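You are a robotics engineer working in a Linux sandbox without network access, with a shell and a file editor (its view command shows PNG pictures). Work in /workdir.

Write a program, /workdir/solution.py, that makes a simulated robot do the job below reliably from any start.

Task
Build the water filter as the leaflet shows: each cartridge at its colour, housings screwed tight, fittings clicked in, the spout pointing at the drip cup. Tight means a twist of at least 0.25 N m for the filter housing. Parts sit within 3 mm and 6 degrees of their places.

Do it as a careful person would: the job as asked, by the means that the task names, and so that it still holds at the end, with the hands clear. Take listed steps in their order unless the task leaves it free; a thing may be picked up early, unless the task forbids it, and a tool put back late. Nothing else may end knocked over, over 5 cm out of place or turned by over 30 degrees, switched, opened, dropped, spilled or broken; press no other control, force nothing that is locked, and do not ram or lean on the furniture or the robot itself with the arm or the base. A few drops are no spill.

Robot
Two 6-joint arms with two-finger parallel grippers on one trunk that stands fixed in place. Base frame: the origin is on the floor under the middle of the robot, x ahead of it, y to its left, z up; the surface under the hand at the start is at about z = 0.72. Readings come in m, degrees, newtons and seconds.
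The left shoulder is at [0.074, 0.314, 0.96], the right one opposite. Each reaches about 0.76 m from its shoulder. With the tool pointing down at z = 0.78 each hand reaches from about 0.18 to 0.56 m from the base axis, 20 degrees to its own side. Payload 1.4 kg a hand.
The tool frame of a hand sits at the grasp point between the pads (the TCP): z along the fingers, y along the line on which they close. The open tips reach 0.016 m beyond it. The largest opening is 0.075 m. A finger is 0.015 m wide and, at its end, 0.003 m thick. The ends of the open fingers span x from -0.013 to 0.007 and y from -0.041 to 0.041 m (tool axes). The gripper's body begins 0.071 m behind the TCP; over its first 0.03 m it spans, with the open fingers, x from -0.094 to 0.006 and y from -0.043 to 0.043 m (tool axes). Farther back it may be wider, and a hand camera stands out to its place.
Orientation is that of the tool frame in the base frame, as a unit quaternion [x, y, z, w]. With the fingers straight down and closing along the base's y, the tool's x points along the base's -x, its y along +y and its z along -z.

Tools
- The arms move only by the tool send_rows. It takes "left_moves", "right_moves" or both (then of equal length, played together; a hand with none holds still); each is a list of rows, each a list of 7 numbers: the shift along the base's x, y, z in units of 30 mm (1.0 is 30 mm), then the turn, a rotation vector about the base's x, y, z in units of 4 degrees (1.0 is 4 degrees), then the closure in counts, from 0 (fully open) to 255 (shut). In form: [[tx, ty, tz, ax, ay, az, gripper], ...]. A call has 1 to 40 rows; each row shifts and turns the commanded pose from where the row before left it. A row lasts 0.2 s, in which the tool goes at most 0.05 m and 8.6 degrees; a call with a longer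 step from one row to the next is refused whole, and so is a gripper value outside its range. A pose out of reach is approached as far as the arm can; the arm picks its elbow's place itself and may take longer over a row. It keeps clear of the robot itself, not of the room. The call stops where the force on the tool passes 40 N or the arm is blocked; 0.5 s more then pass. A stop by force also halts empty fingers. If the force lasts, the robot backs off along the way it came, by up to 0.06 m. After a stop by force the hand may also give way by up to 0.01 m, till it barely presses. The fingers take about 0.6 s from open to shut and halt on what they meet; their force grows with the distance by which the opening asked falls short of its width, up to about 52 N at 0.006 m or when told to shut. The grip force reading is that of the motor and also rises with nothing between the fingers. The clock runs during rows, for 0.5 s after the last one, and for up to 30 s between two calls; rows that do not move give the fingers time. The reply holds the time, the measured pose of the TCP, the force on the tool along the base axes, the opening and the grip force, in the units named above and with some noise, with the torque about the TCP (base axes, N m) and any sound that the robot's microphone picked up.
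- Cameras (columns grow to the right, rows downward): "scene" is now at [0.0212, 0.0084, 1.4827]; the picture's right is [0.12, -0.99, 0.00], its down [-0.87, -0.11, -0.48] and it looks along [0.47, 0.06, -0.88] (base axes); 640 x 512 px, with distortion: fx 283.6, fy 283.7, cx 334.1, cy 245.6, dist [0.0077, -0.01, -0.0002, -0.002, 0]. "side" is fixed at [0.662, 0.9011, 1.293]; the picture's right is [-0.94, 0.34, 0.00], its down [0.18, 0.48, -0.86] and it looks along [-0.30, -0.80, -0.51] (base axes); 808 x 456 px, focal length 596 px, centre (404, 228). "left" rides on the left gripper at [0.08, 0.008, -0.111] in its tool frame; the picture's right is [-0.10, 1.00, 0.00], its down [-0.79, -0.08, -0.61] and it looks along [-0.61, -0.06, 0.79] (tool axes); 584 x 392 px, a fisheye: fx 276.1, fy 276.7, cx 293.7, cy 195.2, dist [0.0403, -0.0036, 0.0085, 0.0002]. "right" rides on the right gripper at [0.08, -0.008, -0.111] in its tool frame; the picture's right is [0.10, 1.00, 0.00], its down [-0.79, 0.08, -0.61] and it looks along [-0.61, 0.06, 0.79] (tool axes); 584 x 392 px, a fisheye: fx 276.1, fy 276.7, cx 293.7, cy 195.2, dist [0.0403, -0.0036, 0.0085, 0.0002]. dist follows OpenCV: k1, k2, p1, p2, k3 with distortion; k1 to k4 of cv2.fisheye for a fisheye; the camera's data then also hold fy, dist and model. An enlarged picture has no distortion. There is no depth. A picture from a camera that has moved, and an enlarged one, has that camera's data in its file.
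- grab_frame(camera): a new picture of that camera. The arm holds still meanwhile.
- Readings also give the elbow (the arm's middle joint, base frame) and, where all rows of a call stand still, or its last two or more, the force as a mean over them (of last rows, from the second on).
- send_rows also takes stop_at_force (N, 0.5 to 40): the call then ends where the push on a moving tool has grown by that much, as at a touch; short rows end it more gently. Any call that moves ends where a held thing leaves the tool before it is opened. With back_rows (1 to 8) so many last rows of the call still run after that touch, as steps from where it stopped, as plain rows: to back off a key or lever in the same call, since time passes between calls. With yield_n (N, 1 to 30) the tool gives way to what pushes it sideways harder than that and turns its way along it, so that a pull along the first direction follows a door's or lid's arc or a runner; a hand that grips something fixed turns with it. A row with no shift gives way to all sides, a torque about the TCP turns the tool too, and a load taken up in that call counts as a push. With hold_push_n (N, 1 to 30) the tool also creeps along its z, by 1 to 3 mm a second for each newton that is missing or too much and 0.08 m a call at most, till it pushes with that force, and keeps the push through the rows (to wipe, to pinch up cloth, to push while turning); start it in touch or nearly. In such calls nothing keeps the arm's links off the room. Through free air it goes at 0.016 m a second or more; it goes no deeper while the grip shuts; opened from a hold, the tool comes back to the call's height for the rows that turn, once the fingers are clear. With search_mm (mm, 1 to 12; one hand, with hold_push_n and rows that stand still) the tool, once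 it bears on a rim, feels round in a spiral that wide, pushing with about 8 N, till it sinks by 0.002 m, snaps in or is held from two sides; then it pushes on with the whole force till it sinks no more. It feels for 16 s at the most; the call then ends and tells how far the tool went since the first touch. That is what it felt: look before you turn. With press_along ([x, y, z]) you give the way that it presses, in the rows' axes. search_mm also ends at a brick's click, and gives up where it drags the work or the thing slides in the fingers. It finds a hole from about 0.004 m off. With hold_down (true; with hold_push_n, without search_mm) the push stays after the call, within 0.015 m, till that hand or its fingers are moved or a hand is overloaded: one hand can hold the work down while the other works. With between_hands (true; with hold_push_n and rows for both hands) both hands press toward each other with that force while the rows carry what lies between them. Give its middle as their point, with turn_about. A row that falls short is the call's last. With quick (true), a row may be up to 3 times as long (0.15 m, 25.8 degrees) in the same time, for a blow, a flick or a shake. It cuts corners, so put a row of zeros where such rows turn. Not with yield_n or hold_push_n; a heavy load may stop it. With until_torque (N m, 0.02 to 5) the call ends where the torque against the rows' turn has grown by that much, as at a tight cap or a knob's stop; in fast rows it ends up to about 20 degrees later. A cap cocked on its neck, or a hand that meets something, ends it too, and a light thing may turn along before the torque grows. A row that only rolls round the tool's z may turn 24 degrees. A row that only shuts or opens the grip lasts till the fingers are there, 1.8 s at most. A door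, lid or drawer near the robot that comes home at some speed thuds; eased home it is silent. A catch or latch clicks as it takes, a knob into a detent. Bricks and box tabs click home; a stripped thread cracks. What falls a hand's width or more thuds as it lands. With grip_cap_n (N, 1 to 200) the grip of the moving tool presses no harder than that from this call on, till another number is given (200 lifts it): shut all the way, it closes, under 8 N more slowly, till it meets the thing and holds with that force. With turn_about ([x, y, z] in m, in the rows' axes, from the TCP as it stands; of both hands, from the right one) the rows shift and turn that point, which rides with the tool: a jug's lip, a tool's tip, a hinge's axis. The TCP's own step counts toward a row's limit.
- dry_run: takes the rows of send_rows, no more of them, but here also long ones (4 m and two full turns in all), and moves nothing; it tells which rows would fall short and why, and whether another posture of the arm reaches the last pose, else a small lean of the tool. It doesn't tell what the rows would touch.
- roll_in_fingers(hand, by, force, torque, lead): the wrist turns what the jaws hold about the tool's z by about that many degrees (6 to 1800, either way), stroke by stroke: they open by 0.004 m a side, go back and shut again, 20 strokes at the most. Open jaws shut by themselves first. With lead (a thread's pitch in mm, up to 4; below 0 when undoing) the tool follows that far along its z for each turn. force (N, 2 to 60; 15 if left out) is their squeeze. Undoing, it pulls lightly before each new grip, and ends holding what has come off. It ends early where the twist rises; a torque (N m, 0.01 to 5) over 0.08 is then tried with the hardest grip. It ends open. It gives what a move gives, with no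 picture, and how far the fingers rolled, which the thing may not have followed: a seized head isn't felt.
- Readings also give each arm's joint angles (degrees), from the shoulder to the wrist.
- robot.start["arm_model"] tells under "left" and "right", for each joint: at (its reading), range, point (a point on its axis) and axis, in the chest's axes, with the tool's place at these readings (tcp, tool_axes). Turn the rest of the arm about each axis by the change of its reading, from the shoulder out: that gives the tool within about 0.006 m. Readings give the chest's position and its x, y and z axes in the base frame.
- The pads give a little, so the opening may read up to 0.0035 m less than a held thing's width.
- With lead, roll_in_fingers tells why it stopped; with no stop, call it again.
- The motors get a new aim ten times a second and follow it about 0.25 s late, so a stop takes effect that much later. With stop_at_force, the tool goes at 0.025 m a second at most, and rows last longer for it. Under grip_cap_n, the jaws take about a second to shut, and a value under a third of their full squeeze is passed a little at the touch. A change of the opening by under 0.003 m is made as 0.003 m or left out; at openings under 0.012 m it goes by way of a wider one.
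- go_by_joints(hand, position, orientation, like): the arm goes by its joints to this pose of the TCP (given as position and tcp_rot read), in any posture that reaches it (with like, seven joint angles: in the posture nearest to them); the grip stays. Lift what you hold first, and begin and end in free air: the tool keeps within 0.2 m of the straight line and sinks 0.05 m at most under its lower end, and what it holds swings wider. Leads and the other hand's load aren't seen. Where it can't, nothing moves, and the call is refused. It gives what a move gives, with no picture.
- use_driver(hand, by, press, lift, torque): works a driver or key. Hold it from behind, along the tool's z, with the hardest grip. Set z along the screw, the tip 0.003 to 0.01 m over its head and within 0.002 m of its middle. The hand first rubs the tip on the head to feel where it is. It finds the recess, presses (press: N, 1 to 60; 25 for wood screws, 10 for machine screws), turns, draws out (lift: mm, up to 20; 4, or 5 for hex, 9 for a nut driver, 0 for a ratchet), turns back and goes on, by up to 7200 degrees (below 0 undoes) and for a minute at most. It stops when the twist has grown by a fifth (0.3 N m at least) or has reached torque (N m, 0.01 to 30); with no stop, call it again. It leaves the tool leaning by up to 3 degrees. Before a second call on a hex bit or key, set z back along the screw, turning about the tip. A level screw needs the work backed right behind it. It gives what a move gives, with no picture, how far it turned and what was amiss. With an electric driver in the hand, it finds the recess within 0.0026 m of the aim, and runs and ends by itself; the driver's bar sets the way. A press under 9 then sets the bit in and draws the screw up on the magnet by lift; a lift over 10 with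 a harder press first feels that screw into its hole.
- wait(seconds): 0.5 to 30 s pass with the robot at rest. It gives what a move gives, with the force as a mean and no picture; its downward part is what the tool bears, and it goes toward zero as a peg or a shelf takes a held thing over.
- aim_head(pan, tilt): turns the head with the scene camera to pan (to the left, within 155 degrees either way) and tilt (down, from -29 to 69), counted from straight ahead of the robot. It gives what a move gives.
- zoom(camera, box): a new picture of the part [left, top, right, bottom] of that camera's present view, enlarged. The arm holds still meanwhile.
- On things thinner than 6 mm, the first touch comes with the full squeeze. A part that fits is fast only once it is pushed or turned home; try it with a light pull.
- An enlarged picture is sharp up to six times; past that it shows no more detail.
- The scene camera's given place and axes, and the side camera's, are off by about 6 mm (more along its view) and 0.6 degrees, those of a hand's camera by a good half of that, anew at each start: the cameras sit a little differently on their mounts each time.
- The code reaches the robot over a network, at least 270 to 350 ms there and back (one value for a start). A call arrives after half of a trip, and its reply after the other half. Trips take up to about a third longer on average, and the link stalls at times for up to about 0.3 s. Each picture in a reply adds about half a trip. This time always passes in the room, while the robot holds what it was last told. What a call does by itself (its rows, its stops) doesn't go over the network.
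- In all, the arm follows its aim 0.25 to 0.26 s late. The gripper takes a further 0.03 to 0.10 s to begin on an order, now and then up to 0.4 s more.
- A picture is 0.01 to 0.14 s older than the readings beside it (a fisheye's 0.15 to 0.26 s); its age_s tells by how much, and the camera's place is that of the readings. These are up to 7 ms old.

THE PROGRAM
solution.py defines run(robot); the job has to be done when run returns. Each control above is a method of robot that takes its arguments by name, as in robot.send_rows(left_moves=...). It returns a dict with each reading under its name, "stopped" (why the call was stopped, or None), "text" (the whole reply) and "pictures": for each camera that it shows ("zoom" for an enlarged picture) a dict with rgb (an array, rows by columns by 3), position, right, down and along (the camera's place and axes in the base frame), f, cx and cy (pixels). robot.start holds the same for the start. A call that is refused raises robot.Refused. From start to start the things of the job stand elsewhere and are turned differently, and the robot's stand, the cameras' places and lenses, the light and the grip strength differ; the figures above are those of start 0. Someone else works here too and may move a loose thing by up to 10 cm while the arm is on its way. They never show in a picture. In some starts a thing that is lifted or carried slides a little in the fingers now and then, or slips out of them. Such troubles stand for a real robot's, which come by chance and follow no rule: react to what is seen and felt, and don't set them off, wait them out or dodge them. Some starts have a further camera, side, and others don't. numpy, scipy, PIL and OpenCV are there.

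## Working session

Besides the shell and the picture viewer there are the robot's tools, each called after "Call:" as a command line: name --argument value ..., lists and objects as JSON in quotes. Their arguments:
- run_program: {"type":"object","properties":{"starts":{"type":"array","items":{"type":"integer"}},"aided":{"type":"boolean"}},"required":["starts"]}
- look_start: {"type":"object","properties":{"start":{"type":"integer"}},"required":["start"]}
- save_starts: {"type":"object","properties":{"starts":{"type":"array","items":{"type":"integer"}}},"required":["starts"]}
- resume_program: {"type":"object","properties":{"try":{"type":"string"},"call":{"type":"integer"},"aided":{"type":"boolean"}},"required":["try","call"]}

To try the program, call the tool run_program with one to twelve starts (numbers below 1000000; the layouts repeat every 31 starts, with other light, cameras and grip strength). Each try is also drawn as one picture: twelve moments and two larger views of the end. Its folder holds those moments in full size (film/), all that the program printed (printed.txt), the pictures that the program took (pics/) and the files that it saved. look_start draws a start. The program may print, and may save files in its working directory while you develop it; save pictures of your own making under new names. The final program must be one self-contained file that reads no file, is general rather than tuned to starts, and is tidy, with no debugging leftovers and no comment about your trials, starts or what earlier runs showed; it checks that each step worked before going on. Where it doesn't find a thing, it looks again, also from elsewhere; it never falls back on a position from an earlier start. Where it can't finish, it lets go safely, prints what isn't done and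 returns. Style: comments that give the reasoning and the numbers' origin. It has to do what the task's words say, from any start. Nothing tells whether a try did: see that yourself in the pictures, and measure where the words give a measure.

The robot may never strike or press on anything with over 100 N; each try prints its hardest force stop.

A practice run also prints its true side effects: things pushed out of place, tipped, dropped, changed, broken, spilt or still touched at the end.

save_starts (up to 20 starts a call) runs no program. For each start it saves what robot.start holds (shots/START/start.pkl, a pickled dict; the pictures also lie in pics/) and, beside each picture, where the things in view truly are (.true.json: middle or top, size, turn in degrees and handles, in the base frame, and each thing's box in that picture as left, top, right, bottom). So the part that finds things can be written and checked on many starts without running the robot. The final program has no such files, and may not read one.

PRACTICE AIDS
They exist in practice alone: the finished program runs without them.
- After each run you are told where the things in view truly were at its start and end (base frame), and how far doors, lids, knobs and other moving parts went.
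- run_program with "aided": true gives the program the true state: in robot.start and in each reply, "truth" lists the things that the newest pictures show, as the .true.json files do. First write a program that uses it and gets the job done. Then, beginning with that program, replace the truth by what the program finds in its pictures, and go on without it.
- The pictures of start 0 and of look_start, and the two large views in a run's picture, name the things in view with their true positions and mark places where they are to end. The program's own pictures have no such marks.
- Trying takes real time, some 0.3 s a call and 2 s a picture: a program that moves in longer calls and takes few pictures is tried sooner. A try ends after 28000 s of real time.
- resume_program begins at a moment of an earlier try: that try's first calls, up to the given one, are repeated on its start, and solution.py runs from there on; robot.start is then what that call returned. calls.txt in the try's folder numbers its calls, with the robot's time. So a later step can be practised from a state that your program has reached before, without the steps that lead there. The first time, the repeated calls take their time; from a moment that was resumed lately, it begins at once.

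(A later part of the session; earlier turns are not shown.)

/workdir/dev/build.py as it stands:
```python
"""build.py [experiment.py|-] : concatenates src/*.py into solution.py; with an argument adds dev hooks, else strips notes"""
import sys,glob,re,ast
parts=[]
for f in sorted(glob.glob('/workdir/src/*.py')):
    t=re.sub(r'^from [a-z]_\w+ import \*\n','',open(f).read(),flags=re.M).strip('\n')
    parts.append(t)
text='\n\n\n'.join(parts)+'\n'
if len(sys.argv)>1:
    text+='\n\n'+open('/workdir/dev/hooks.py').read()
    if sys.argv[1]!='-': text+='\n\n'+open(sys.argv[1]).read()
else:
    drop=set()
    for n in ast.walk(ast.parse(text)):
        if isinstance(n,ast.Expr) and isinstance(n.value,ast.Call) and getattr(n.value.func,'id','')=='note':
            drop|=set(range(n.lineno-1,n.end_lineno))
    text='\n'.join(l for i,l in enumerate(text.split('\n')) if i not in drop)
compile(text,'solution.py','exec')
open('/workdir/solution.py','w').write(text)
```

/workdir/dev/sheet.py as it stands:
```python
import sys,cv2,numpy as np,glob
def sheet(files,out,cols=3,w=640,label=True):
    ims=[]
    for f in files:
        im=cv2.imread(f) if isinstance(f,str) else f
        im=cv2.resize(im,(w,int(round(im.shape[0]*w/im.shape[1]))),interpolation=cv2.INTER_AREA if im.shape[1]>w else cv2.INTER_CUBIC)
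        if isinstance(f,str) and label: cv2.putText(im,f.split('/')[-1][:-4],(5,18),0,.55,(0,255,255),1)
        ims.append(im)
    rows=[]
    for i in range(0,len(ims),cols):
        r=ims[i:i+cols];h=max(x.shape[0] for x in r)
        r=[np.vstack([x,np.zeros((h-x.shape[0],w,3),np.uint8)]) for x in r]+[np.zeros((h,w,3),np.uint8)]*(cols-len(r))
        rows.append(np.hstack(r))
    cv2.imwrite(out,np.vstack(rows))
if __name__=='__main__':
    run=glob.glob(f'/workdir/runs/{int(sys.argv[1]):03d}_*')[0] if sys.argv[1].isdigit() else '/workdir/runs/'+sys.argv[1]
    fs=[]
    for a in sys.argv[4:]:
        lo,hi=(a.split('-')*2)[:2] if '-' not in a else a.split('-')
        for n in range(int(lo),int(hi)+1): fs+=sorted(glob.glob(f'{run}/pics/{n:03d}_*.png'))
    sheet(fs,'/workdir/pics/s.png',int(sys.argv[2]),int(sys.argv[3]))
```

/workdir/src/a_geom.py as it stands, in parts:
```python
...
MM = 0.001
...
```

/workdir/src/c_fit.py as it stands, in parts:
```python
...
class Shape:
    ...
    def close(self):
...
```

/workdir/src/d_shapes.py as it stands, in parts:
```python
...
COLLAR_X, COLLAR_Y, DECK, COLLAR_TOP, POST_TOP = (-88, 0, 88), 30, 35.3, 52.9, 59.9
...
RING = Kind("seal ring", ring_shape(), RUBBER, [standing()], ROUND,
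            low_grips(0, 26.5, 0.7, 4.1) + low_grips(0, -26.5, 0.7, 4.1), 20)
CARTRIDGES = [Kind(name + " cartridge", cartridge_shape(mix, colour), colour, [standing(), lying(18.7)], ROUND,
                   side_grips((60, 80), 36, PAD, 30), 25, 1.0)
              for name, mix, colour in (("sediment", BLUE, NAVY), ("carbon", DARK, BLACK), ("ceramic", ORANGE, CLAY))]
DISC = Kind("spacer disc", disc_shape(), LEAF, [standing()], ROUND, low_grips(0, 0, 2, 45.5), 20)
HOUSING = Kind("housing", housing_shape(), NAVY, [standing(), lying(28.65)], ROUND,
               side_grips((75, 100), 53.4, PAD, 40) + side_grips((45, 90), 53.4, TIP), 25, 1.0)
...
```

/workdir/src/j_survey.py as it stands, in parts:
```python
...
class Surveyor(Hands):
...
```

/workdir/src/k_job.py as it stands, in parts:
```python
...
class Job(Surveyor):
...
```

```bash
cd /workdir && cat >> dev/hooks.py <<'E'
import fcntl,ctypes,gc
def _slot():
    while True:
        for k in range(4):
            f=open('/tmp/slot%d'%k,'w')
            try: fcntl.flock(f,fcntl.LOCK_EX|fcntl.LOCK_NB);return f
            except OSError: f.close()
        import select;select.select([],[],[],1)
_ts=Surveyor.take_stock
def take_stock(self):
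    held=[];sv=Surveyor.survey
    def survey(s,*a,**k):
        V=sv(s,*a,**k)
        if not held: held.append(_slot())
        return V
    Surveyor.survey=survey
    try: return _ts(self)
    finally:
        Surveyor.survey=sv;gc.collect();ctypes.CDLL('libc.so.6').malloc_trim(0)
        for f in held: f.close()
Surveyor.take_stock=take_stock
START=int(os.getcwd().split('start')[-1]) if 'start' in os.getcwd() else -1
E
cat > exp.py <<'E'
LIMIT=36
_os=Job.order_seats
def order_seats(self):
    _os(self)
    for s in self.seats:
        column=s.kind in [RING,DISC,HOUSING]+CARTRIDGES
        if START in (0,1,2,9,11,12,13): s.done=s.placed=column
        else: s.done=s.placed=not(column and abs(s.T[0,3]/MM-COLLAR_X[START%3])<1)
Job.order_seats=order_seats
E
python3 dev/build.py exp.py && python3 -c "
import sys;sys.path[:0]=['/workdir/dev']
import off"
```

```text
(no output)
```

Call:
run_program --starts '[0,1,2,9,11,12,13,3,15,16,19,23]'

```text
start 0: the program ran to its end; ended at 601 s after 260 calls; force stops 0; side effects: none; picture: runs/034_start0/film.png
truly, at the start (base frame, m): water filter base middle [0.483, 0.079, 0.75], turned -94.0 degrees; seal ring middle [0.312, 0.158, 0.734], turned -81.0 degrees; sediment cartridge middle [0.304, 0.233, 0.777], turned 176.0 degrees; spacer disc middle [0.322, -0.364, 0.725], turned -51.0 degrees; seal ring middle [0.326, 0.071, 0.734], turned -81.0 degrees; carbon cartridge middle [0.484, 0.269, 0.777], turned -87.0 degrees; spacer disc middle [0.408, -0.328, 0.725], turned 30.0 degrees; seal ring middle [0.339, -0.015, 0.734], turned -81.0 degrees; ceramic cartridge middle [0.578, 0.317, 0.777], turned 89.0 degrees; spacer disc middle [0.502, -0.12, 0.725], turned 43.0 degrees; drip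 cup middle [0.264, -0.138, 0.73], turned -113.0 degrees; drip grid middle [0.282, 0.417, 0.733], turned 81.0 degrees; filter housing middle [0.355, 0.361, 0.785], turned -84.0 degrees; filter housing middle [0.463, 0.343, 0.785], turned -71.0 degrees; filter housing middle [0.663, 0.407, 0.748], turned -4.0 degrees; inlet nipple middle [0.606, -0.161, 0.73], turned 82.0 degrees
truly, at the end (base frame, m): water filter base middle [0.482, 0.078, 0.75], turned -94.0 degrees; seal ring middle [0.312, 0.158, 0.734], turned -81.0 degrees; sediment cartridge middle [0.304, 0.233, 0.777], turned 176.0 degrees; spacer disc middle [0.322, -0.364, 0.725], turned -51.0 degrees; seal ring middle [0.326, 0.071, 0.734], turned -81.0 degrees; carbon cartridge middle [0.484, 0.269, 0.777], turned -87.0 degrees; spacer disc middle [0.408, -0.328, 0.725], turned 30.0 degrees; seal ring middle [0.339, -0.015, 0.734], turned -81.0 degrees; ceramic cartridge middle [0.578, 0.317, 0.777], turned 89.0 degrees; spacer disc middle [0.502, -0.12, 0.725], turned 43.0 degrees; drip cup middle [0.434, 0.118, 0.744], turned -94.0 degrees; drip grid middle [0.435, 0.117, 0.751], turned -94.0 degrees; filter housing middle [0.355, 0.361, 0.785], turned -84.0 degrees; filter housing middle [0.463, 0.343, 0.785], turned -71.0 degrees; filter housing middle [0.663, 0.407, 0.748], turned -4.0 degrees; inlet nipple middle [0.441, 0.194, 0.764], turned -106.0 degrees
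The water filter is built.
calls 260 troubles 1

start 1: the program ran to its end; ended at 583 s after 245 calls; force stops 0; side effects: none; picture: runs/034_start1/film.png
truly, at the start (base frame, m): water filter base middle [0.418, 0.067, 0.75], turned -96.0 degrees; seal ring middle [0.215, 0.198, 0.734], turned -92.0 degrees; sediment cartridge middle [0.262, 0.275, 0.777], turned -156.0 degrees; spacer disc middle [0.254, -0.339, 0.725], turned 115.0 degrees; seal ring middle [0.212, 0.11, 0.734], turned -92.0 degrees; carbon cartridge middle [0.425, 0.289, 0.777], turned -6.0 degrees; spacer disc middle [0.517, -0.28, 0.725], turned -169.0 degrees; seal ring middle [0.21, 0.022, 0.734], turned -92.0 degrees; ceramic cartridge middle [0.605, 0.36, 0.777], turned -22.0 degrees; spacer disc middle [0.26, -0.259, 0.725], turned -177.0 degrees; drip cup middle [0.263, -0.082, 0.73], turned -63.0 degrees; drip grid middle [0.332, 0.346, 0.733], turned 8.0 degrees; filter housing middle [0.276, 0.451, 0.748], turned 134.0 degrees; filter housing middle [0.5, 0.264, 0.785], turned -84.0 degrees; filter housing middle [0.479, 0.426, 0.748], turned 38.0 degrees; inlet nipple middle [0.493, -0.258, 0.73], turned -42.0 degrees
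truly, at the end (base frame, m): water filter base middle [0.418, 0.067, 0.75], turned -96.0 degrees; seal ring middle [0.215, 0.198, 0.734], turned -92.0 degrees; sediment cartridge middle [0.262, 0.275, 0.777], turned -156.0 degrees; spacer disc middle [0.254, -0.339, 0.725], turned 115.0 degrees; seal ring middle [0.212, 0.11, 0.734], turned -92.0 degrees; carbon cartridge middle [0.425, 0.289, 0.777], turned -6.0 degrees; spacer disc middle [0.517, -0.281, 0.725], turned -169.0 degrees; seal ring middle [0.21, 0.022, 0.734], turned -92.0 degrees; ceramic cartridge middle [0.605, 0.36, 0.777], turned -22.0 degrees; spacer disc middle [0.26, -0.259, 0.725], turned -177.0 degrees; drip cup middle [0.371, 0.108, 0.744], turned 84.0 degrees; drip grid middle [0.372, 0.107, 0.751], turned -96.0 degrees; filter housing middle [0.276, 0.451, 0.748], turned 134.0 degrees; filter housing middle [0.5, 0.264, 0.785], turned -84.0 degrees; filter housing middle [0.479, 0.426, 0.748], turned 38.0 degrees; inlet nipple middle [0.379, 0.184, 0.765], turned 173.0 degrees
The water filter is built.
calls 245 troubles 1

start 2: the program ran to its end; ended at 619 s after 256 calls; force stops 0; side effects: none; picture: runs/034_start2/film.png
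truly, at the start (base frame, m): water filter base middle [0.451, 0.015, 0.75], turned -96.0 degrees; seal ring middle [0.301, 0.149, 0.734], turned -87.0 degrees; sediment cartridge middle [0.374, 0.21, 0.777], turned -75.0 degrees; spacer disc middle [0.622, -0.33, 0.725], turned 48.0 degrees; seal ring middle [0.306, 0.061, 0.734], turned -87.0 degrees; carbon cartridge middle [0.498, 0.208, 0.777], turned -128.0 degrees; spacer disc middle [0.432, -0.18, 0.725], turned 27.0 degrees; seal ring middle [0.311, -0.027, 0.734], turned -87.0 degrees; ceramic cartridge middle [0.603, 0.232, 0.777], turned 171.0 degrees; spacer disc middle [0.479, -0.399, 0.725], turned 135.0 degrees; drip cup middle [0.289, -0.192, 0.73], turned -129.0 degrees; drip grid middle [0.283, 0.254, 0.733], turned -97.0 degrees; filter housing middle [0.296, 0.381, 0.748], turned 133.0 degrees; filter housing middle [0.431, 0.346, 0.748], turned -101.0 degrees; filter housing middle [0.57, 0.324, 0.748], turned -153.0 degrees; inlet nipple middle [0.522, -0.404, 0.73], turned -20.0 degrees
truly, at the end (base frame, m): water filter base middle [0.451, 0.015, 0.75], turned -96.0 degrees; seal ring middle [0.301, 0.149, 0.734], turned -87.0 degrees; sediment cartridge middle [0.374, 0.21, 0.777], turned -75.0 degrees; spacer disc middle [0.622, -0.33, 0.725], turned 48.0 degrees; seal ring middle [0.306, 0.061, 0.734], turned -87.0 degrees; carbon cartridge middle [0.498, 0.208, 0.777], turned -128.0 degrees; spacer disc middle [0.432, -0.18, 0.725], turned 27.0 degrees; seal ring middle [0.311, -0.027, 0.734], turned -87.0 degrees; ceramic cartridge middle [0.603, 0.232, 0.777], turned 171.0 degrees; spacer disc middle [0.479, -0.399, 0.725], turned 135.0 degrees; drip cup middle [0.405, 0.057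, 0.744], turned -96.0 degrees; drip grid middle [0.405, 0.057, 0.751], turned -96.0 degrees; filter housing middle [0.296, 0.381, 0.748], turned 133.0 degrees; filter housing middle [0.431, 0.346, 0.748], turned -101.0 degrees; filter housing middle [0.57, 0.324, 0.748], turned -153.0 degrees; inlet nipple middle [0.413, 0.132, 0.764], turned -85.0 degrees
The water filter is built.
calls 256 troubles 1

start 9: the program ran to its end; ended at 1157 s after 404 calls; force stops 0; side effects: filter tap is still touched; picture: runs/034_start9/film.png
truly, at the start (base frame, m): water filter base middle [0.461, -0.053, 0.75], turned 90.0 degrees; seal ring middle [0.291, 0.042, 0.734], turned -87.0 degrees; sediment cartridge middle [0.265, 0.234, 0.777], turned -89.0 degrees; spacer disc middle [0.313, -0.474, 0.725], turned -103.0 degrees; seal ring middle [0.295, -0.046, 0.734], turned -87.0 degrees; carbon cartridge middle [0.47, 0.143, 0.777], turned -89.0 degrees; spacer disc middle [0.551, -0.469, 0.725], turned 85.0 degrees; seal ring middle [0.3, -0.133, 0.734], turned -87.0 degrees; ceramic cartridge middle [0.541, 0.19, 0.777], turned -67.0 degrees; spacer disc middle [0.683, -0.35, 0.725], turned 134.0 degrees; drip cup middle [0.267, -0.249, 0.73], turned -83.0 degrees; drip grid middle [0.298, 0.159, 0.733], turned -163.0 degrees; filter housing middle [0.298, 0.361, 0.748], turned 80.0 degrees; filter housing middle [0.415, 0.228, 0.785], turned -58.0 degrees; filter housing middle [0.577, 0.299, 0.748], turned -155.0 degrees; inlet nipple middle [0.358, -0.495, 0.73], turned -9.0 degrees
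truly, at the end (base frame, m): water filter base middle [0.461, -0.053, 0.75], turned 90.0 degrees; seal ring middle [0.291, 0.042, 0.734], turned -87.0 degrees; sediment cartridge middle [0.265, 0.234, 0.777], turned -89.0 degrees; spacer disc middle [0.313, -0.474, 0.725], turned -103.0 degrees; seal ring middle [0.295, -0.046, 0.734], turned -87.0 degrees; carbon cartridge middle [0.47, 0.143, 0.777], turned -89.0 degrees; spacer disc middle [0.551, -0.469, 0.725], turned 85.0 degrees; seal ring middle [0.3, -0.133, 0.734], turned -87.0 degrees; ceramic cartridge middle [0.541, 0.19, 0.777], turned -67.0 degrees; spacer disc middle [0.683, -0.35, 0.725], turned 134.0 degrees; drip cup middle [0.513, -0.09, 0.744], turned -90.0 degrees; drip grid middle [0.514, -0.089, 0.751], turned 90.0 degrees; filter housing middle [0.298, 0.361, 0.748], turned 80.0 degrees; filter housing middle [0.415, 0.228, 0.785], turned -58.0 degrees; filter housing middle [0.577, 0.299, 0.748], turned -155.0 degrees; inlet nipple middle [0.358, -0.495, 0.73], turned -9.0 degrees
TIME LIMIT
calls 404 troubles 5

start 11: the program ran to its end; ended at 607 s after 311 calls; force stops 0; side effects: fitting holder tipped; picture: runs/034_start11/film.png
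truly, at the start (base frame, m): water filter base middle [0.463, 0.017, 0.75], turned -90.0 degrees; seal ring middle [0.321, 0.141, 0.734], turned -99.0 degrees; sediment cartridge middle [0.394, 0.23, 0.777], turned -38.0 degrees; spacer disc middle [0.405, -0.195, 0.725], turned -79.0 degrees; seal ring middle [0.306, 0.054, 0.734], turned -99.0 degrees; carbon cartridge middle [0.514, 0.249, 0.777], turned 21.0 degrees; spacer disc middle [0.508, -0.215, 0.725], turned -167.0 degrees; seal ring middle [0.292, -0.033, 0.734], turned -99.0 degrees; ceramic cartridge middle [0.584, 0.264, 0.777], turned 152.0 degrees; spacer disc middle [0.561, -0.304, 0.725], turned 168.0 degrees; drip cup middle [0.307, -0.162, 0.73], turned -92.0 degrees; drip grid middle [0.305, 0.255, 0.733], turned 178.0 degrees; filter housing middle [0.334, 0.381, 0.748], turned -158.0 degrees; filter housing middle [0.479, 0.38, 0.748], turned -130.0 degrees; filter housing middle [0.628, 0.362, 0.748], turned -40.0 degrees; inlet nipple middle [0.517, -0.303, 0.732], turned -120.0 degrees
truly, at the end (base frame, m): water filter base middle [0.463, 0.017, 0.75], turned -90.0 degrees; seal ring middle [0.321, 0.141, 0.734], turned -99.0 degrees; sediment cartridge middle [0.394, 0.23, 0.777], turned -38.0 degrees; spacer disc middle [0.405, -0.195, 0.725], turned -79.0 degrees; seal ring middle [0.306, 0.054, 0.734], turned -99.0 degrees; carbon cartridge middle [0.514, 0.249, 0.777], turned 21.0 degrees; spacer disc middle [0.508, -0.215, 0.725], turned -167.0 degrees; seal ring middle [0.292, -0.033, 0.734], turned -99.0 degrees; ceramic cartridge middle [0.584, 0.264, 0.777], turned 152.0 degrees; spacer disc middle [0.562, -0.303, 0.725], turned 165.0 degrees; drip cup middle [0.413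, 0.054, 0.744], turned -90.0 degrees; drip grid middle [0.414, 0.053, 0.751], turned -90.0 degrees; filter housing middle [0.334, 0.381, 0.748], turned -158.0 degrees; filter housing middle [0.479, 0.38, 0.748], turned -130.0 degrees; filter housing middle [0.628, 0.362, 0.748], turned -40.0 degrees; inlet nipple middle [0.413, 0.129, 0.764], turned -125.0 degrees
Stopped: the pose is out of reach
Stopped: the pose is out of reach
Not done: knob, spout
calls 311 troubles 18

start 12: the program ran to its end; ended at 1300 s after 660 calls; force stops 0; side effects: none; picture: runs/034_start12/film.png
truly, at the start (base frame, m): water filter base middle [0.487, -0.012, 0.75], turned 92.0 degrees; seal ring middle [0.282, 0.09, 0.734], turned -93.0 degrees; sediment cartridge middle [0.354, 0.269, 0.777], turned 175.0 degrees; spacer disc middle [0.358, -0.035, 0.725], turned -81.0 degrees; seal ring middle [0.277, 0.003, 0.734], turned -93.0 degrees; carbon cartridge middle [0.376, 0.194, 0.777], turned -165.0 degrees; spacer disc middle [0.656, -0.336, 0.725], turned 103.0 degrees; seal ring middle [0.272, -0.085, 0.734], turned -93.0 degrees; ceramic cartridge middle [0.48, 0.184, 0.777], turned -3.0 degrees; spacer disc middle [0.47, -0.223, 0.725], turned 120.0 degrees; drip cup middle [0.324, -0.189, 0.73], turned 173.0 degrees; drip grid middle [0.277, 0.205, 0.733], turned -121.0 degrees; filter housing middle [0.302, 0.391, 0.748], turned 99.0 degrees; filter housing middle [0.443, 0.305, 0.785], turned -90.0 degrees; filter housing middle [0.535, 0.308, 0.748], turned 11.0 degrees; inlet nipple middle [0.452, -0.38, 0.73], turned 158.0 degrees
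truly, at the end (base frame, m): water filter base middle [0.487, -0.012, 0.75], turned 92.0 degrees; seal ring middle [0.282, 0.09, 0.734], turned -93.0 degrees; sediment cartridge middle [0.354, 0.269, 0.777], turned 175.0 degrees; spacer disc middle [0.358, -0.035, 0.725], turned -81.0 degrees; seal ring middle [0.277, 0.003, 0.734], turned -93.0 degrees; carbon cartridge middle [0.376, 0.194, 0.777], turned -165.0 degrees; spacer disc middle [0.656, -0.336, 0.725], turned 103.0 degrees; seal ring middle [0.272, -0.085, 0.734], turned -93.0 degrees; ceramic cartridge middle [0.48, 0.184, 0.777], turned -3.0 degrees; spacer disc middle [0.47, -0.223, 0.725], turned 120.0 degrees; drip cup middle [0.539, -0.046, 0.744], turned 92.0 degrees; drip grid middle [0.539, -0.046, 0.751], turned -88.0 degrees; filter housing middle [0.302, 0.391, 0.748], turned 99.0 degrees; filter housing middle [0.443, 0.305, 0.785], turned -90.0 degrees; filter housing middle [0.535, 0.308, 0.748], turned 11.0 degrees; inlet nipple middle [0.541, -0.122, 0.764], turned 149.0 degrees
TIME LIMIT
calls 660 troubles 8

start 13: the program ran to its end; ended at 532 s after 238 calls; force stops 0; side effects: none; picture: runs/034_start13/film.png
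truly, at the start (base frame, m): water filter base middle [0.413, -0.031, 0.75], turned -82.0 degrees; seal ring middle [0.218, 0.054, 0.734], turned -80.0 degrees; sediment cartridge middle [0.321, 0.212, 0.777], turned 31.0 degrees; spacer disc middle [0.202, -0.355, 0.725], turned 9.0 degrees; seal ring middle [0.233, -0.033, 0.734], turned -80.0 degrees; carbon cartridge middle [0.462, 0.227, 0.777], turned 70.0 degrees; spacer disc middle [0.503, -0.458, 0.725], turned -56.0 degrees; seal ring middle [0.249, -0.119, 0.734], turned -80.0 degrees; ceramic cartridge middle [0.583, 0.242, 0.777], turned 74.0 degrees; spacer disc middle [0.523, -0.31, 0.725], turned -86.0 degrees; drip cup middle [0.216, -0.218, 0.73], turned 6.0 degrees; drip grid middle [0.227, 0.182, 0.733], turned 84.0 degrees; filter housing middle [0.27, 0.309, 0.748], turned 163.0 degrees; filter housing middle [0.397, 0.339, 0.748], turned 33.0 degrees; filter housing middle [0.529, 0.342, 0.748], turned 152.0 degrees; inlet nipple middle [0.329, -0.198, 0.73], turned 171.0 degrees
truly, at the end (base frame, m): water filter base middle [0.413, -0.031, 0.75], turned -82.0 degrees; seal ring middle [0.218, 0.054, 0.734], turned -80.0 degrees; sediment cartridge middle [0.321, 0.212, 0.777], turned 31.0 degrees; spacer disc middle [0.202, -0.355, 0.725], turned 9.0 degrees; seal ring middle [0.233, -0.033, 0.734], turned -80.0 degrees; carbon cartridge middle [0.462, 0.227, 0.777], turned 70.0 degrees; spacer disc middle [0.503, -0.458, 0.725], turned -56.0 degrees; seal ring middle [0.249, -0.119, 0.734], turned -80.0 degrees; ceramic cartridge middle [0.583, 0.242, 0.777], turned 74.0 degrees; spacer disc middle [0.523, -0.31, 0.725], turned -86.0 degrees; drip cup middle [0.359, -0.003,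 0.744], turned -82.0 degrees; drip grid middle [0.359, -0.003, 0.751], turned -82.0 degrees; filter housing middle [0.27, 0.309, 0.748], turned 163.0 degrees; filter housing middle [0.397, 0.339, 0.748], turned 33.0 degrees; filter housing middle [0.529, 0.342, 0.748], turned 152.0 degrees; inlet nipple middle [0.348, 0.072, 0.765], turned -124.0 degrees
The water filter is built.
calls 238 troubles 1

start 3: the program ran to its end; ended at 633 s after 271 calls; force stops 0; side effects: none; picture: runs/034_start3/film.png
truly, at the start (base frame, m): water filter base middle [0.414, 0.078, 0.75], turned -88.0 degrees; seal ring middle [0.277, 0.137, 0.734], turned -93.0 degrees; sediment cartridge middle [0.216, 0.225, 0.777], turned -150.0 degrees; spacer disc middle [0.27, -0.328, 0.725], turned -170.0 degrees; seal ring middle [0.273, 0.049, 0.734], turned -93.0 degrees; carbon cartridge middle [0.381, 0.27, 0.777], turned -85.0 degrees; spacer disc middle [0.482, -0.107, 0.725], turned 1.0 degrees; seal ring middle [0.268, -0.039, 0.734], turned -93.0 degrees; ceramic cartridge middle [0.466, 0.266, 0.777], turned -45.0 degrees; spacer disc middle [0.499, -0.314, 0.725], turned -93.0 degrees; drip cup middle [0.232, -0.133, 0.73], turned -86.0 degrees; drip grid middle [0.251, 0.347, 0.733], turned 177.0 degrees; filter housing middle [0.276, 0.451, 0.748], turned 171.0 degrees; filter housing middle [0.417, 0.376, 0.748], turned -81.0 degrees; filter housing middle [0.556, 0.358, 0.748], turned -108.0 degrees; inlet nipple middle [0.345, -0.134, 0.73], turned 48.0 degrees
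truly, at the end (base frame, m): water filter base middle [0.414, 0.078, 0.75], turned -88.0 degrees; seal ring middle [0.44, 0.167, 0.758], turned -133.0 degrees; sediment cartridge middle [0.441, 0.167, 0.813], turned 162.0 degrees; spacer disc middle [0.27, -0.328, 0.725], turned -170.0 degrees; seal ring middle [0.272, 0.051, 0.734], turned -93.0 degrees; carbon cartridge middle [0.381, 0.27, 0.777], turned -85.0 degrees; spacer disc middle [0.482, -0.107, 0.725], turned 1.0 degrees; seal ring middle [0.268, -0.037, 0.734], turned -93.0 degrees; ceramic cartridge middle [0.466, 0.266, 0.777], turned -45.0 degrees; spacer disc middle [0.44, 0.167, 0.866], turned 54.0 degrees; drip cup middle [0.232, -0.133, 0.73], turned -86.0 degrees; drip grid middle [0.251, 0.347, 0.733], turned 177.0 degrees; filter housing middle [0.276, 0.451, 0.748], turned 171.0 degrees; filter housing middle [0.441, 0.167, 0.825], turned -156.0 degrees; filter housing middle [0.556, 0.358, 0.748], turned -108.0 degrees; inlet nipple middle [0.345, -0.134, 0.73], turned 48.0 degrees
The water filter is built.
calls 271 troubles 3

start 15: the program ran to its end; ended at 874 s after 418 calls; force stops 0; side effects: none; picture: runs/034_start15/film.png
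truly, at the start (base frame, m): water filter base middle [0.485, 0.077, 0.75], turned -95.0 degrees; seal ring middle [0.301, 0.159, 0.734], turned -89.0 degrees; sediment cartridge middle [0.338, 0.234, 0.777], turned 100.0 degrees; spacer disc middle [0.281, -0.341, 0.725], turned -46.0 degrees; seal ring middle [0.302, 0.071, 0.734], turned -89.0 degrees; carbon cartridge middle [0.384, 0.308, 0.777], turned -140.0 degrees; spacer disc middle [0.501, -0.354, 0.725], turned -146.0 degrees; seal ring middle [0.303, -0.017, 0.734], turned -89.0 degrees; ceramic cartridge middle [0.56, 0.303, 0.777], turned 37.0 degrees; spacer disc middle [0.486, -0.114, 0.725], turned -87.0 degrees; drip cup middle [0.364, -0.135, 0.73], turned -3.0 degrees; drip grid middle [0.27, 0.343, 0.733], turned 150.0 degrees; filter housing middle [0.366, 0.425, 0.748], turned 80.0 degrees; filter housing middle [0.461, 0.39, 0.785], turned -100.0 degrees; filter housing middle [0.684, 0.355, 0.748], turned -58.0 degrees; inlet nipple middle [0.228, -0.038, 0.73], turned -152.0 degrees
truly, at the end (base frame, m): water filter base middle [0.485, 0.078, 0.75], turned -95.0 degrees; seal ring middle [0.301, 0.158, 0.734], turned -89.0 degrees; sediment cartridge middle [0.523, 0.163, 0.813], turned 85.0 degrees; spacer disc middle [0.281, -0.341, 0.725], turned -46.0 degrees; seal ring middle [0.521, 0.163, 0.758], turned -4.0 degrees; carbon cartridge middle [0.384, 0.308, 0.777], turned -140.0 degrees; spacer disc middle [0.501, -0.354, 0.725], turned -146.0 degrees; seal ring middle [0.304, -0.018, 0.734], turned -90.0 degrees; ceramic cartridge middle [0.56, 0.303, 0.777], turned 37.0 degrees; spacer disc middle [0.523, 0.163, 0.866], turned -26.0 degrees; drip cup middle [0.364,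 -0.135, 0.73], turned -3.0 degrees; drip grid middle [0.27, 0.343, 0.733], turned 150.0 degrees; filter housing middle [0.366, 0.425, 0.748], turned 80.0 degrees; filter housing middle [0.522, 0.163, 0.825], turned -125.0 degrees; filter housing middle [0.684, 0.355, 0.748], turned -58.0 degrees; inlet nipple middle [0.228, -0.038, 0.73], turned -152.0 degrees
The water filter is built.
calls 418 troubles 5

start 16: the program ran to its end; ended at 570 s after 238 calls; force stops 0; side effects: none; picture: runs/034_start16/film.png
truly, at the start (base frame, m): water filter base middle [0.456, 0.07, 0.75], turned 76.0 degrees; seal ring middle [0.291, 0.156, 0.734], turned -98.0 degrees; sediment cartridge middle [0.36, 0.262, 0.777], turned -94.0 degrees; spacer disc middle [0.515, -0.164, 0.725], turned -152.0 degrees; seal ring middle [0.28, 0.068, 0.734], turned -98.0 degrees; carbon cartridge middle [0.449, 0.288, 0.777], turned 149.0 degrees; spacer disc middle [0.358, -0.343, 0.725], turned -116.0 degrees; seal ring middle [0.268, -0.019, 0.734], turned -98.0 degrees; ceramic cartridge middle [0.66, 0.32, 0.777], turned 15.0 degrees; spacer disc middle [0.273, -0.293, 0.725], turned -92.0 degrees; drip cup middle [0.303, -0.147, 0.73], turned -108.0 degrees; drip grid middle [0.277, 0.293, 0.733], turned -91.0 degrees; filter housing middle [0.359, 0.374, 0.748], turned 94.0 degrees; filter housing middle [0.529, 0.32, 0.785], turned -88.0 degrees; filter housing middle [0.52, 0.433, 0.748], turned 28.0 degrees; inlet nipple middle [0.543, -0.235, 0.73], turned 79.0 degrees
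truly, at the end (base frame, m): water filter base middle [0.455, 0.07, 0.75], turned 76.0 degrees; seal ring middle [0.291, 0.155, 0.734], turned -98.0 degrees; sediment cartridge middle [0.36, 0.262, 0.777], turned -94.0 degrees; spacer disc middle [0.426, 0.077, 0.866], turned 172.0 degrees; seal ring middle [0.28, 0.067, 0.734], turned -98.0 degrees; carbon cartridge middle [0.426, 0.078, 0.813], turned 116.0 degrees; spacer disc middle [0.358, -0.343, 0.725], turned -116.0 degrees; seal ring middle [0.427, 0.077, 0.758], turned -148.0 degrees; ceramic cartridge middle [0.66, 0.32, 0.777], turned 15.0 degrees; spacer disc middle [0.273, -0.293, 0.725], turned -92.0 degrees; drip cup middle [0.303, -0.147, 0.73], turned -108.0 degrees; drip grid middle [0.277, 0.293, 0.733], turned -91.0 degrees; filter housing middle [0.426, 0.077, 0.825], turned -174.0 degrees; filter housing middle [0.529, 0.32, 0.785], turned -88.0 degrees; filter housing middle [0.52, 0.433, 0.748], turned 28.0 degrees; inlet nipple middle [0.543, -0.235, 0.73], turned 79.0 degrees
The water filter is built.
calls 238 troubles 1

start 19: the program ran to its end; ended at 584 s after 250 calls; force stops 0; side effects: none; picture: runs/034_start19/film.png
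truly, at the start (base frame, m): water filter base middle [0.439, 0.046, 0.75], turned -93.0 degrees; seal ring middle [0.282, 0.108, 0.734], turned -84.0 degrees; sediment cartridge middle [0.337, 0.242, 0.777], turned 95.0 degrees; spacer disc middle [0.241, -0.296, 0.725], turned 151.0 degrees; seal ring middle [0.291, 0.02, 0.734], turned -84.0 degrees; carbon cartridge middle [0.393, 0.26, 0.777], turned -90.0 degrees; spacer disc middle [0.358, -0.161, 0.725], turned -110.0 degrees; seal ring middle [0.299, -0.067, 0.734], turned -84.0 degrees; ceramic cartridge middle [0.49, 0.25, 0.777], turned 163.0 degrees; spacer disc middle [0.548, -0.283, 0.725], turned 48.0 degrees; drip cup middle [0.22, -0.167, 0.73], turned 35.0 degrees; drip grid middle [0.206, 0.324, 0.733], turned -13.0 degrees; filter housing middle [0.304, 0.324, 0.748], turned 65.0 degrees; filter housing middle [0.4, 0.325, 0.785], turned -89.0 degrees; filter housing middle [0.595, 0.371, 0.748], turned -50.0 degrees; inlet nipple middle [0.186, 0.004, 0.73], turned -127.0 degrees
truly, at the end (base frame, m): water filter base middle [0.439, 0.046, 0.75], turned -93.0 degrees; seal ring middle [0.469, 0.045, 0.758], turned 144.0 degrees; sediment cartridge middle [0.337, 0.242, 0.777], turned 95.0 degrees; spacer disc middle [0.241, -0.296, 0.725], turned 151.0 degrees; seal ring middle [0.291, 0.02, 0.734], turned -84.0 degrees; carbon cartridge middle [0.469, 0.044, 0.813], turned -135.0 degrees; spacer disc middle [0.469, 0.045, 0.866], turned -76.0 degrees; seal ring middle [0.299, -0.068, 0.734], turned -84.0 degrees; ceramic cartridge middle [0.49, 0.25, 0.777], turned 163.0 degrees; spacer disc middle [0.548, -0.283, 0.725], turned 48.0 degrees; drip cup middle [0.22, -0.167, 0.73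], turned 35.0 degrees; drip grid middle [0.206, 0.324, 0.733], turned -13.0 degrees; filter housing middle [0.304, 0.324, 0.748], turned 65.0 degrees; filter housing middle [0.469, 0.045, 0.825], turned -63.0 degrees; filter housing middle [0.595, 0.371, 0.748], turned -50.0 degrees; inlet nipple middle [0.186, 0.004, 0.73], turned -127.0 degrees
The water filter is built.
calls 250 troubles 1

start 23: the program ran to its end; ended at 614 s after 262 calls; force stops 0; side effects: none; picture: runs/034_start23/film.png
truly, at the start (base frame, m): water filter base middle [0.428, 0.017, 0.75], turned -88.0 degrees; seal ring middle [0.286, 0.092, 0.734], turned -100.0 degrees; sediment cartridge middle [0.286, 0.25, 0.777], turned -95.0 degrees; spacer disc middle [0.458, -0.183, 0.725], turned 46.0 degrees; seal ring middle [0.27, 0.005, 0.734], turned -100.0 degrees; carbon cartridge middle [0.396, 0.202, 0.777], turned 32.0 degrees; spacer disc middle [0.618, -0.323, 0.725], turned -166.0 degrees; seal ring middle [0.254, -0.081, 0.734], turned -100.0 degrees; ceramic cartridge middle [0.465, 0.224, 0.777], turned -85.0 degrees; spacer disc middle [0.541, -0.268, 0.725], turned 13.0 degrees; drip cup middle [0.238, -0.185, 0.73], turned -90.0 degrees; drip grid middle [0.219, 0.174, 0.733], turned -7.0 degrees; filter housing middle [0.397, 0.377, 0.748], turned 14.0 degrees; filter housing middle [0.464, 0.296, 0.785], turned -84.0 degrees; filter housing middle [0.554, 0.364, 0.748], turned 100.0 degrees; inlet nipple middle [0.177, -0.264, 0.73], turned 41.0 degrees
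truly, at the end (base frame, m): water filter base middle [0.428, 0.017, 0.75], turned -88.0 degrees; seal ring middle [0.286, 0.09, 0.734], turned -100.0 degrees; sediment cartridge middle [0.286, 0.25, 0.777], turned -95.0 degrees; spacer disc middle [0.458, -0.183, 0.725], turned 46.0 degrees; seal ring middle [0.46, -0.07, 0.758], turned 24.0 degrees; carbon cartridge middle [0.396, 0.202, 0.777], turned 32.0 degrees; spacer disc middle [0.618, -0.323, 0.725], turned -166.0 degrees; seal ring middle [0.255, -0.083, 0.734], turned -100.0 degrees; ceramic cartridge middle [0.461, -0.07, 0.813], turned -163.0 degrees; spacer disc middle [0.461, -0.07, 0.866], turned 95.0 degrees; drip cup middle [0.238, -0.185, 0.73], turned -90.0 degrees; drip grid middle [0.219, 0.174, 0.733], turned -7.0 degrees; filter housing middle [0.397, 0.377, 0.748], turned 14.0 degrees; filter housing middle [0.461, -0.07, 0.825], turned -72.0 degrees; filter housing middle [0.554, 0.364, 0.748], turned 100.0 degrees; inlet nipple middle [0.177, -0.264, 0.73], turned 41.0 degrees
The water filter is built.
calls 262 troubles 1
```

```bash
cd /workdir; for s in 0 1 2 9 11 12 13 3 15 16 19 23; do echo "== $s"; grep -E "TROUBLE" runs/034_start$s/notes.txt | cut -c1-100 | uniq -f2 -c | head -12; done; cat n
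```

```text
== 0
      1 #136 301s TROUBLE advance no free way
== 1
      1 #174 409s TROUBLE advance it is not where it was
== 2
      1 #128 286s TROUBLE advance it does not sit as it should
== 9
      5 #178 444s TROUBLE advance it does not go in
== 11
      1 #170 370s TROUBLE advance something is in the fingers' way
      1 #174 376s TROUBLE advance seen from close by, that grip has no room
      2 #202 447s TROUBLE advance something is in the fingers' way
      1 #217 485s TROUBLE advance it is not where it was
      4 #287 580s TROUBLE advance the pose is out of reach
      9 #295 589s TROUBLE <lambda> the pose is out of reach
== 12
      1 #134 304s TROUBLE advance it does not sit as it should
      1 #160 368s TROUBLE advance the fingers did not close on it
      1 #261 642s TROUBLE advance it does not click in
      1 #317 767s TROUBLE advance it is not where it was
      4 #393 877s TROUBLE advance the spout is not found
== 13
      1 #104 215s TROUBLE advance the pose is out of reach
== 3
      1 #84 165s TROUBLE advance it is not seen in the fingers
      1 #100 200s TROUBLE advance stopped in row 8 (left hand): the held thing left the tool; the commanded 
      1 #150 320s TROUBLE advance something is in the fingers' way
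== 15
      5 #234 544s TROUBLE advance it is not screwed down tight
== 16
      1 #101 204s TROUBLE advance it does not sit as it should
== 19
      1 #231 544s TROUBLE advance it is not screwed down tight
== 23
      1 #245 578s TROUBLE advance it is not screwed down tight
#!/bin/bash
# n RUN FROM TO [exclude-regex]
awk -F'[# ]' -v a=$2 -v b=$3 '$2>=a && $2<=b' runs/$1/notes.txt | grep -v -E " (find|among|${4:-zzzz}) " | python3 -c "
import sys,re
for l in sys.stdin:
    l=re.sub(r'; the commanded pose.*|\(the readings.*','',l.rstrip());l=re.sub(r' \d+s ',' ',l,count=1)
    l=re.sub(r'\[[^\]]*\]',lambda m:'['+' '.join(('%.1f'%float(x)).replace('.0','').replace('-0','0') if abs(float(x))<.05 or abs(float(x))>=.95 and '.0' in '%.1f'%float(x) and 0 else ('%.1f'%float(x)).removesuffix('.0') for x in m[0][1:-1].split())+']' if re.fullmatch(r'[\[\]\d. e+-]*',m[0]) and 'PLAN' not in l else m[0],l)
    print(re.sub(r' sh [\d.]+','',l).replace(' sup ',' ')[:140])
"
```

```bash
cd /workdir && for s in 19 23 3; do echo "== $s"; a=$(grep "CHECKPOINT screw" runs/034_start$s/notes.txt | head -1 | cut -d' ' -f1 | tr -d '#'); ./n 034_start$s $a 999 'land|base|REPLY' | tail -n 32; done
```

```text
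== 19
#179 housing 0.94 n 148 [0.1 0 0 -0.3 0.3 0] [0.1 0.2 3.6]
#182 stroke 149.83 0.17 None [-0.4 0.3 0.2]
#186 housing 0.95 n 148 [0 0.1 0.1 -0.2 0.2 0] [0 0.2 2]
#189 stroke 149.66 0.14 None [-0.4 0 0]
#193 housing 0.98 n 152 [0.3 0.2 0 0.1 -0.1 0] [-0.3 0.5 0.3]
#197 stroke 129.92 0.09 stopped in row 24 [-2.7 -1.5 0]
#199 twist 0.27 2.47 [2.5 -0.4 0.1] [0.2 0.5 0.3]
#200 twist 0.26 1.96 [-0.8 1.1 0] [-0.1 0.5 0.3]
#201 twist 0.27 1.54 [-1.9 1 -0.1] [-0.1 0.4 0.3]
#202 twist 0.21 1.27 [2 0.7 0.1] [-0.1 0.6 0.2]
#203 twist 0.18 0.94 [0 1.3 -0.5] [-0.1 0.6 0.2]
#204 twist 0.28 0.65 [-2.6 1.7 -0.5] [-0.1 0.4 0.3]
#208 housing 0.99 n 147 [-0.1 0 0.3 0.1 -0.1 0] [-0.3 0.5 -0.9]
#212 stroke 2.77 0.01 stopped in row 3  [-3.6 -5.5 -0.8]
#214 twist 0.02 129.69 [-2.3 2.5 -1] [-0.5 -0.7 0]
#218 housing 0.97 n 152 [0.1 0 -0.1 0.1 -0.1 0] [-0.3 0.5 -1]
#222 stroke 0.91 -0.1 stopped in row 3  [-4.5 -6 0.3]
#224 twist 0.2 131.58 [-2.4 2.4 -1] [-0.6 -0.6 0.2]
#225 twist 0.16 131.35 [-4.8 5.3 0.4] [-0.7 -0.7 0.2]
#226 twist 0.14 131.28 [-1.6 2 0.1] [-0.7 -0.6 0.1]
#231 seated housing 0.9 151 [0.6 -0.2 -0.9] [-2.9 2.2] 0.06
#231 TROUBLE advance it is not screwed down tight
#231 STROKE 1.22 left [30 32.9 -107.1]
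#235 housing 0.86 n 154 [-0.4 -0.4 0.7 0 0.2 0] [0.4 -0.4 0.7]
#239 stroke 0.74 -0.07 stopped in row 2  [-4.8 -5.5 -0.4]
#241 twist 0.36 121.41 [-2.4 2 -0.9] [-0.2 -0.3 0.4]
#242 twist 0.33 120.65 [-3.1 3.4 -0.6] [-0.3 -0.2 0.3]
#243 twist 0.41 120.3 [-2.7 1.6 0] [-0.5 -0.4 0.4]
#244 twist 0.41 119.89 [-2.4 1.8 -1.2] [-0.5 -0.3 0.4]
#249 seated housing 0.8 157 [0.5 -0.5 0.3] [-1.1 2.3] 0.02
#249 CHECKPOINT <lambda> cpu 117
#250 END cpu 117
== 23
#198 stroke 149.28 0.05 None [0.3 0.5 1.7]
#202 housing 1.07 n 149 [0 0.3 0 0.6 0.3 0] [0.3 -0.1 1.6]
#206 stroke 129.08 0.01 stopped in row 23 [-1 0.2 0.8]
#208 twist 0.32 66.01 [1.6 0.5 0.3] [-0.3 0.4 0.3]
#209 twist 0.33 65.67 [1.9 2.5 0] [-0.5 0.4 0.3]
#210 twist 0.31 65.35 [0.7 0.9 1.1] [-0.4 0.2 0.3]
#211 twist 0.32 65.24 [2.3 0.8 0.6] [-0.5 0.4 0.3]
#212 twist 0.35 65.0 [-0.1 1.4 0.2] [-0.3 0.2 0.3]
#213 twist 0.3 64.82 [1 1.3 0.3] [-0.5 0.3 0.3]
#217 housing 1.09 n 153 [0 0 0.1 0.6 0.4 0] [0.3 -0.1 0.2]
#221 stroke 7.64 -0.02 stopped in row 3  [3.1 -2.6 2.3]
#223 twist 0.17 -172.8 [-4 -1.2 0.3] [0.1 -0.4 0.2]
#224 twist 0.19 -173.2 [-1.7 -1 -0.5] [0.2 -0.6 0.2]
#225 twist 0.34 -173.28 [1.8 -0.3 1] [0 -0.4 0.3]
#226 twist 0.33 -173.43 [-1.3 0 0] [0.1 -0.5 0.3]
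#227 twist 0.28 -173.61 [1.7 1.1 0.1] [0.1 -0.5 0.3]
#228 twist 0.36 -173.91 [-0.9 0.8 0.1] [0 -0.3 0.4]
#232 housing 1.06 n 153 [0 0 0 0.6 0.3 0] [0.2 -0.1 0.2]
#236 stroke 1.36 -0.07 stopped in row 2  [3.5 -5.1 1.4]
#238 twist 0.27 -166.46 [-0.2 0.2 0.2] [0.2 -0.3 0.3]
#239 twist 0.22 -167.45 [-5.4 -0.1 -0.4] [0.2 -0.5 0.2]
#240 twist 0.1 -168.12 [-3.3 -0.9 0.9] [0.2 -0.6 0.1]
#245 seated housing 0.96 152 [0.1 -0.1 0.1] [0.7 0.3] -0.0
#245 TROUBLE advance it is not screwed down tight
#245 STROKE 1.18 right [20 105.3 -49.7]
#249 housing 1.04 n 144 [-0.1 -0.3 0.3 0.4 0.2 0] [0.3 -0.1 0.3]
#253 stroke 0.55 -0.0 stopped in row 3  [4.1 -6.5 1]
#255 twist 0.52 -166.24 [2.4 1.4 -0.5] [-0.1 -0.1 0.5]
#256 twist 0.45 -167.18 [-6.2 -2.5 0] [0.2 -0.7 0.5]
#261 seated housing 1.03 145 [0.5 -0.1 0.8] [0.5 0.2] -0.0
#261 CHECKPOINT <lambda> cpu 118
#262 END cpu 118
== 3
#216 seated housing 0.85 84 [0.1 -1.6 -2.5] [-0.8 2.8] 0.02
#216 CHECKPOINT screw housing -88 cpu 105
#216 STROKE 1.17 left [40 46.4 -93.6]
#221 housing 1.02 n 150 [-0.5 -0.7 9.2 0.3 -0.3 0] [0.7 -0.5 9.2]
#224 stroke 139.78 0.01 None [0.1 -0.7 1.8]
#228 housing 1.09 n 149 [-0.1 0 -0.1 0.3 -0.2 0] [0.7 -0.6 7.5]
#231 stroke 139.61 0.07 None [1 0.4 1.7]
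#235 housing 1.10 n 147 [0 0.1 -0.1 0.3 -0.2 0] [0.7 -0.6 5.8]
#238 stroke 139.52 0.06 None [0.9 0.8 1.5]
#242 housing 1.04 n 147 [0.2 0.1 0 0.5 -0.4 0] [0.5 -0.4 4.3]
#245 stroke 139.41 0.05 None [0.7 0.3 0.9]
#249 housing 1.11 n 148 [0 0 0 0.4 -0.4 0] [0.5 -0.4 2.7]
#252 stroke 139.15 0.04 None [1.1 1.5 0.8]
#256 housing 1.08 n 148 [0.1 0 0 0.4 -0.3 0] [0.5 -0.3 1.2]
#260 stroke 31.01 0.06 stopped in row 7  [-2.6 -5.1 1.6]
#262 twist 0.25 104.66 [0.1 1.1 0.8] [-0.4 -0.2 0.2]
#263 twist 0.33 103.89 [0.3 1.6 -0.9] [-0.5 -0.2 0.3]
#264 twist 0.42 103.49 [0.6 1.5 -0.1] [-0.3 -0.3 0.4]
#265 twist 0.46 103.17 [0.7 1.2 -0.1] [-0.3 -0.2 0.5]
#270 seated housing 1.05 150 [0.7 -0.5 1.4] [0.4 -0.5] 0.0
#270 CHECKPOINT <lambda> cpu 107
#271 END cpu 107
```

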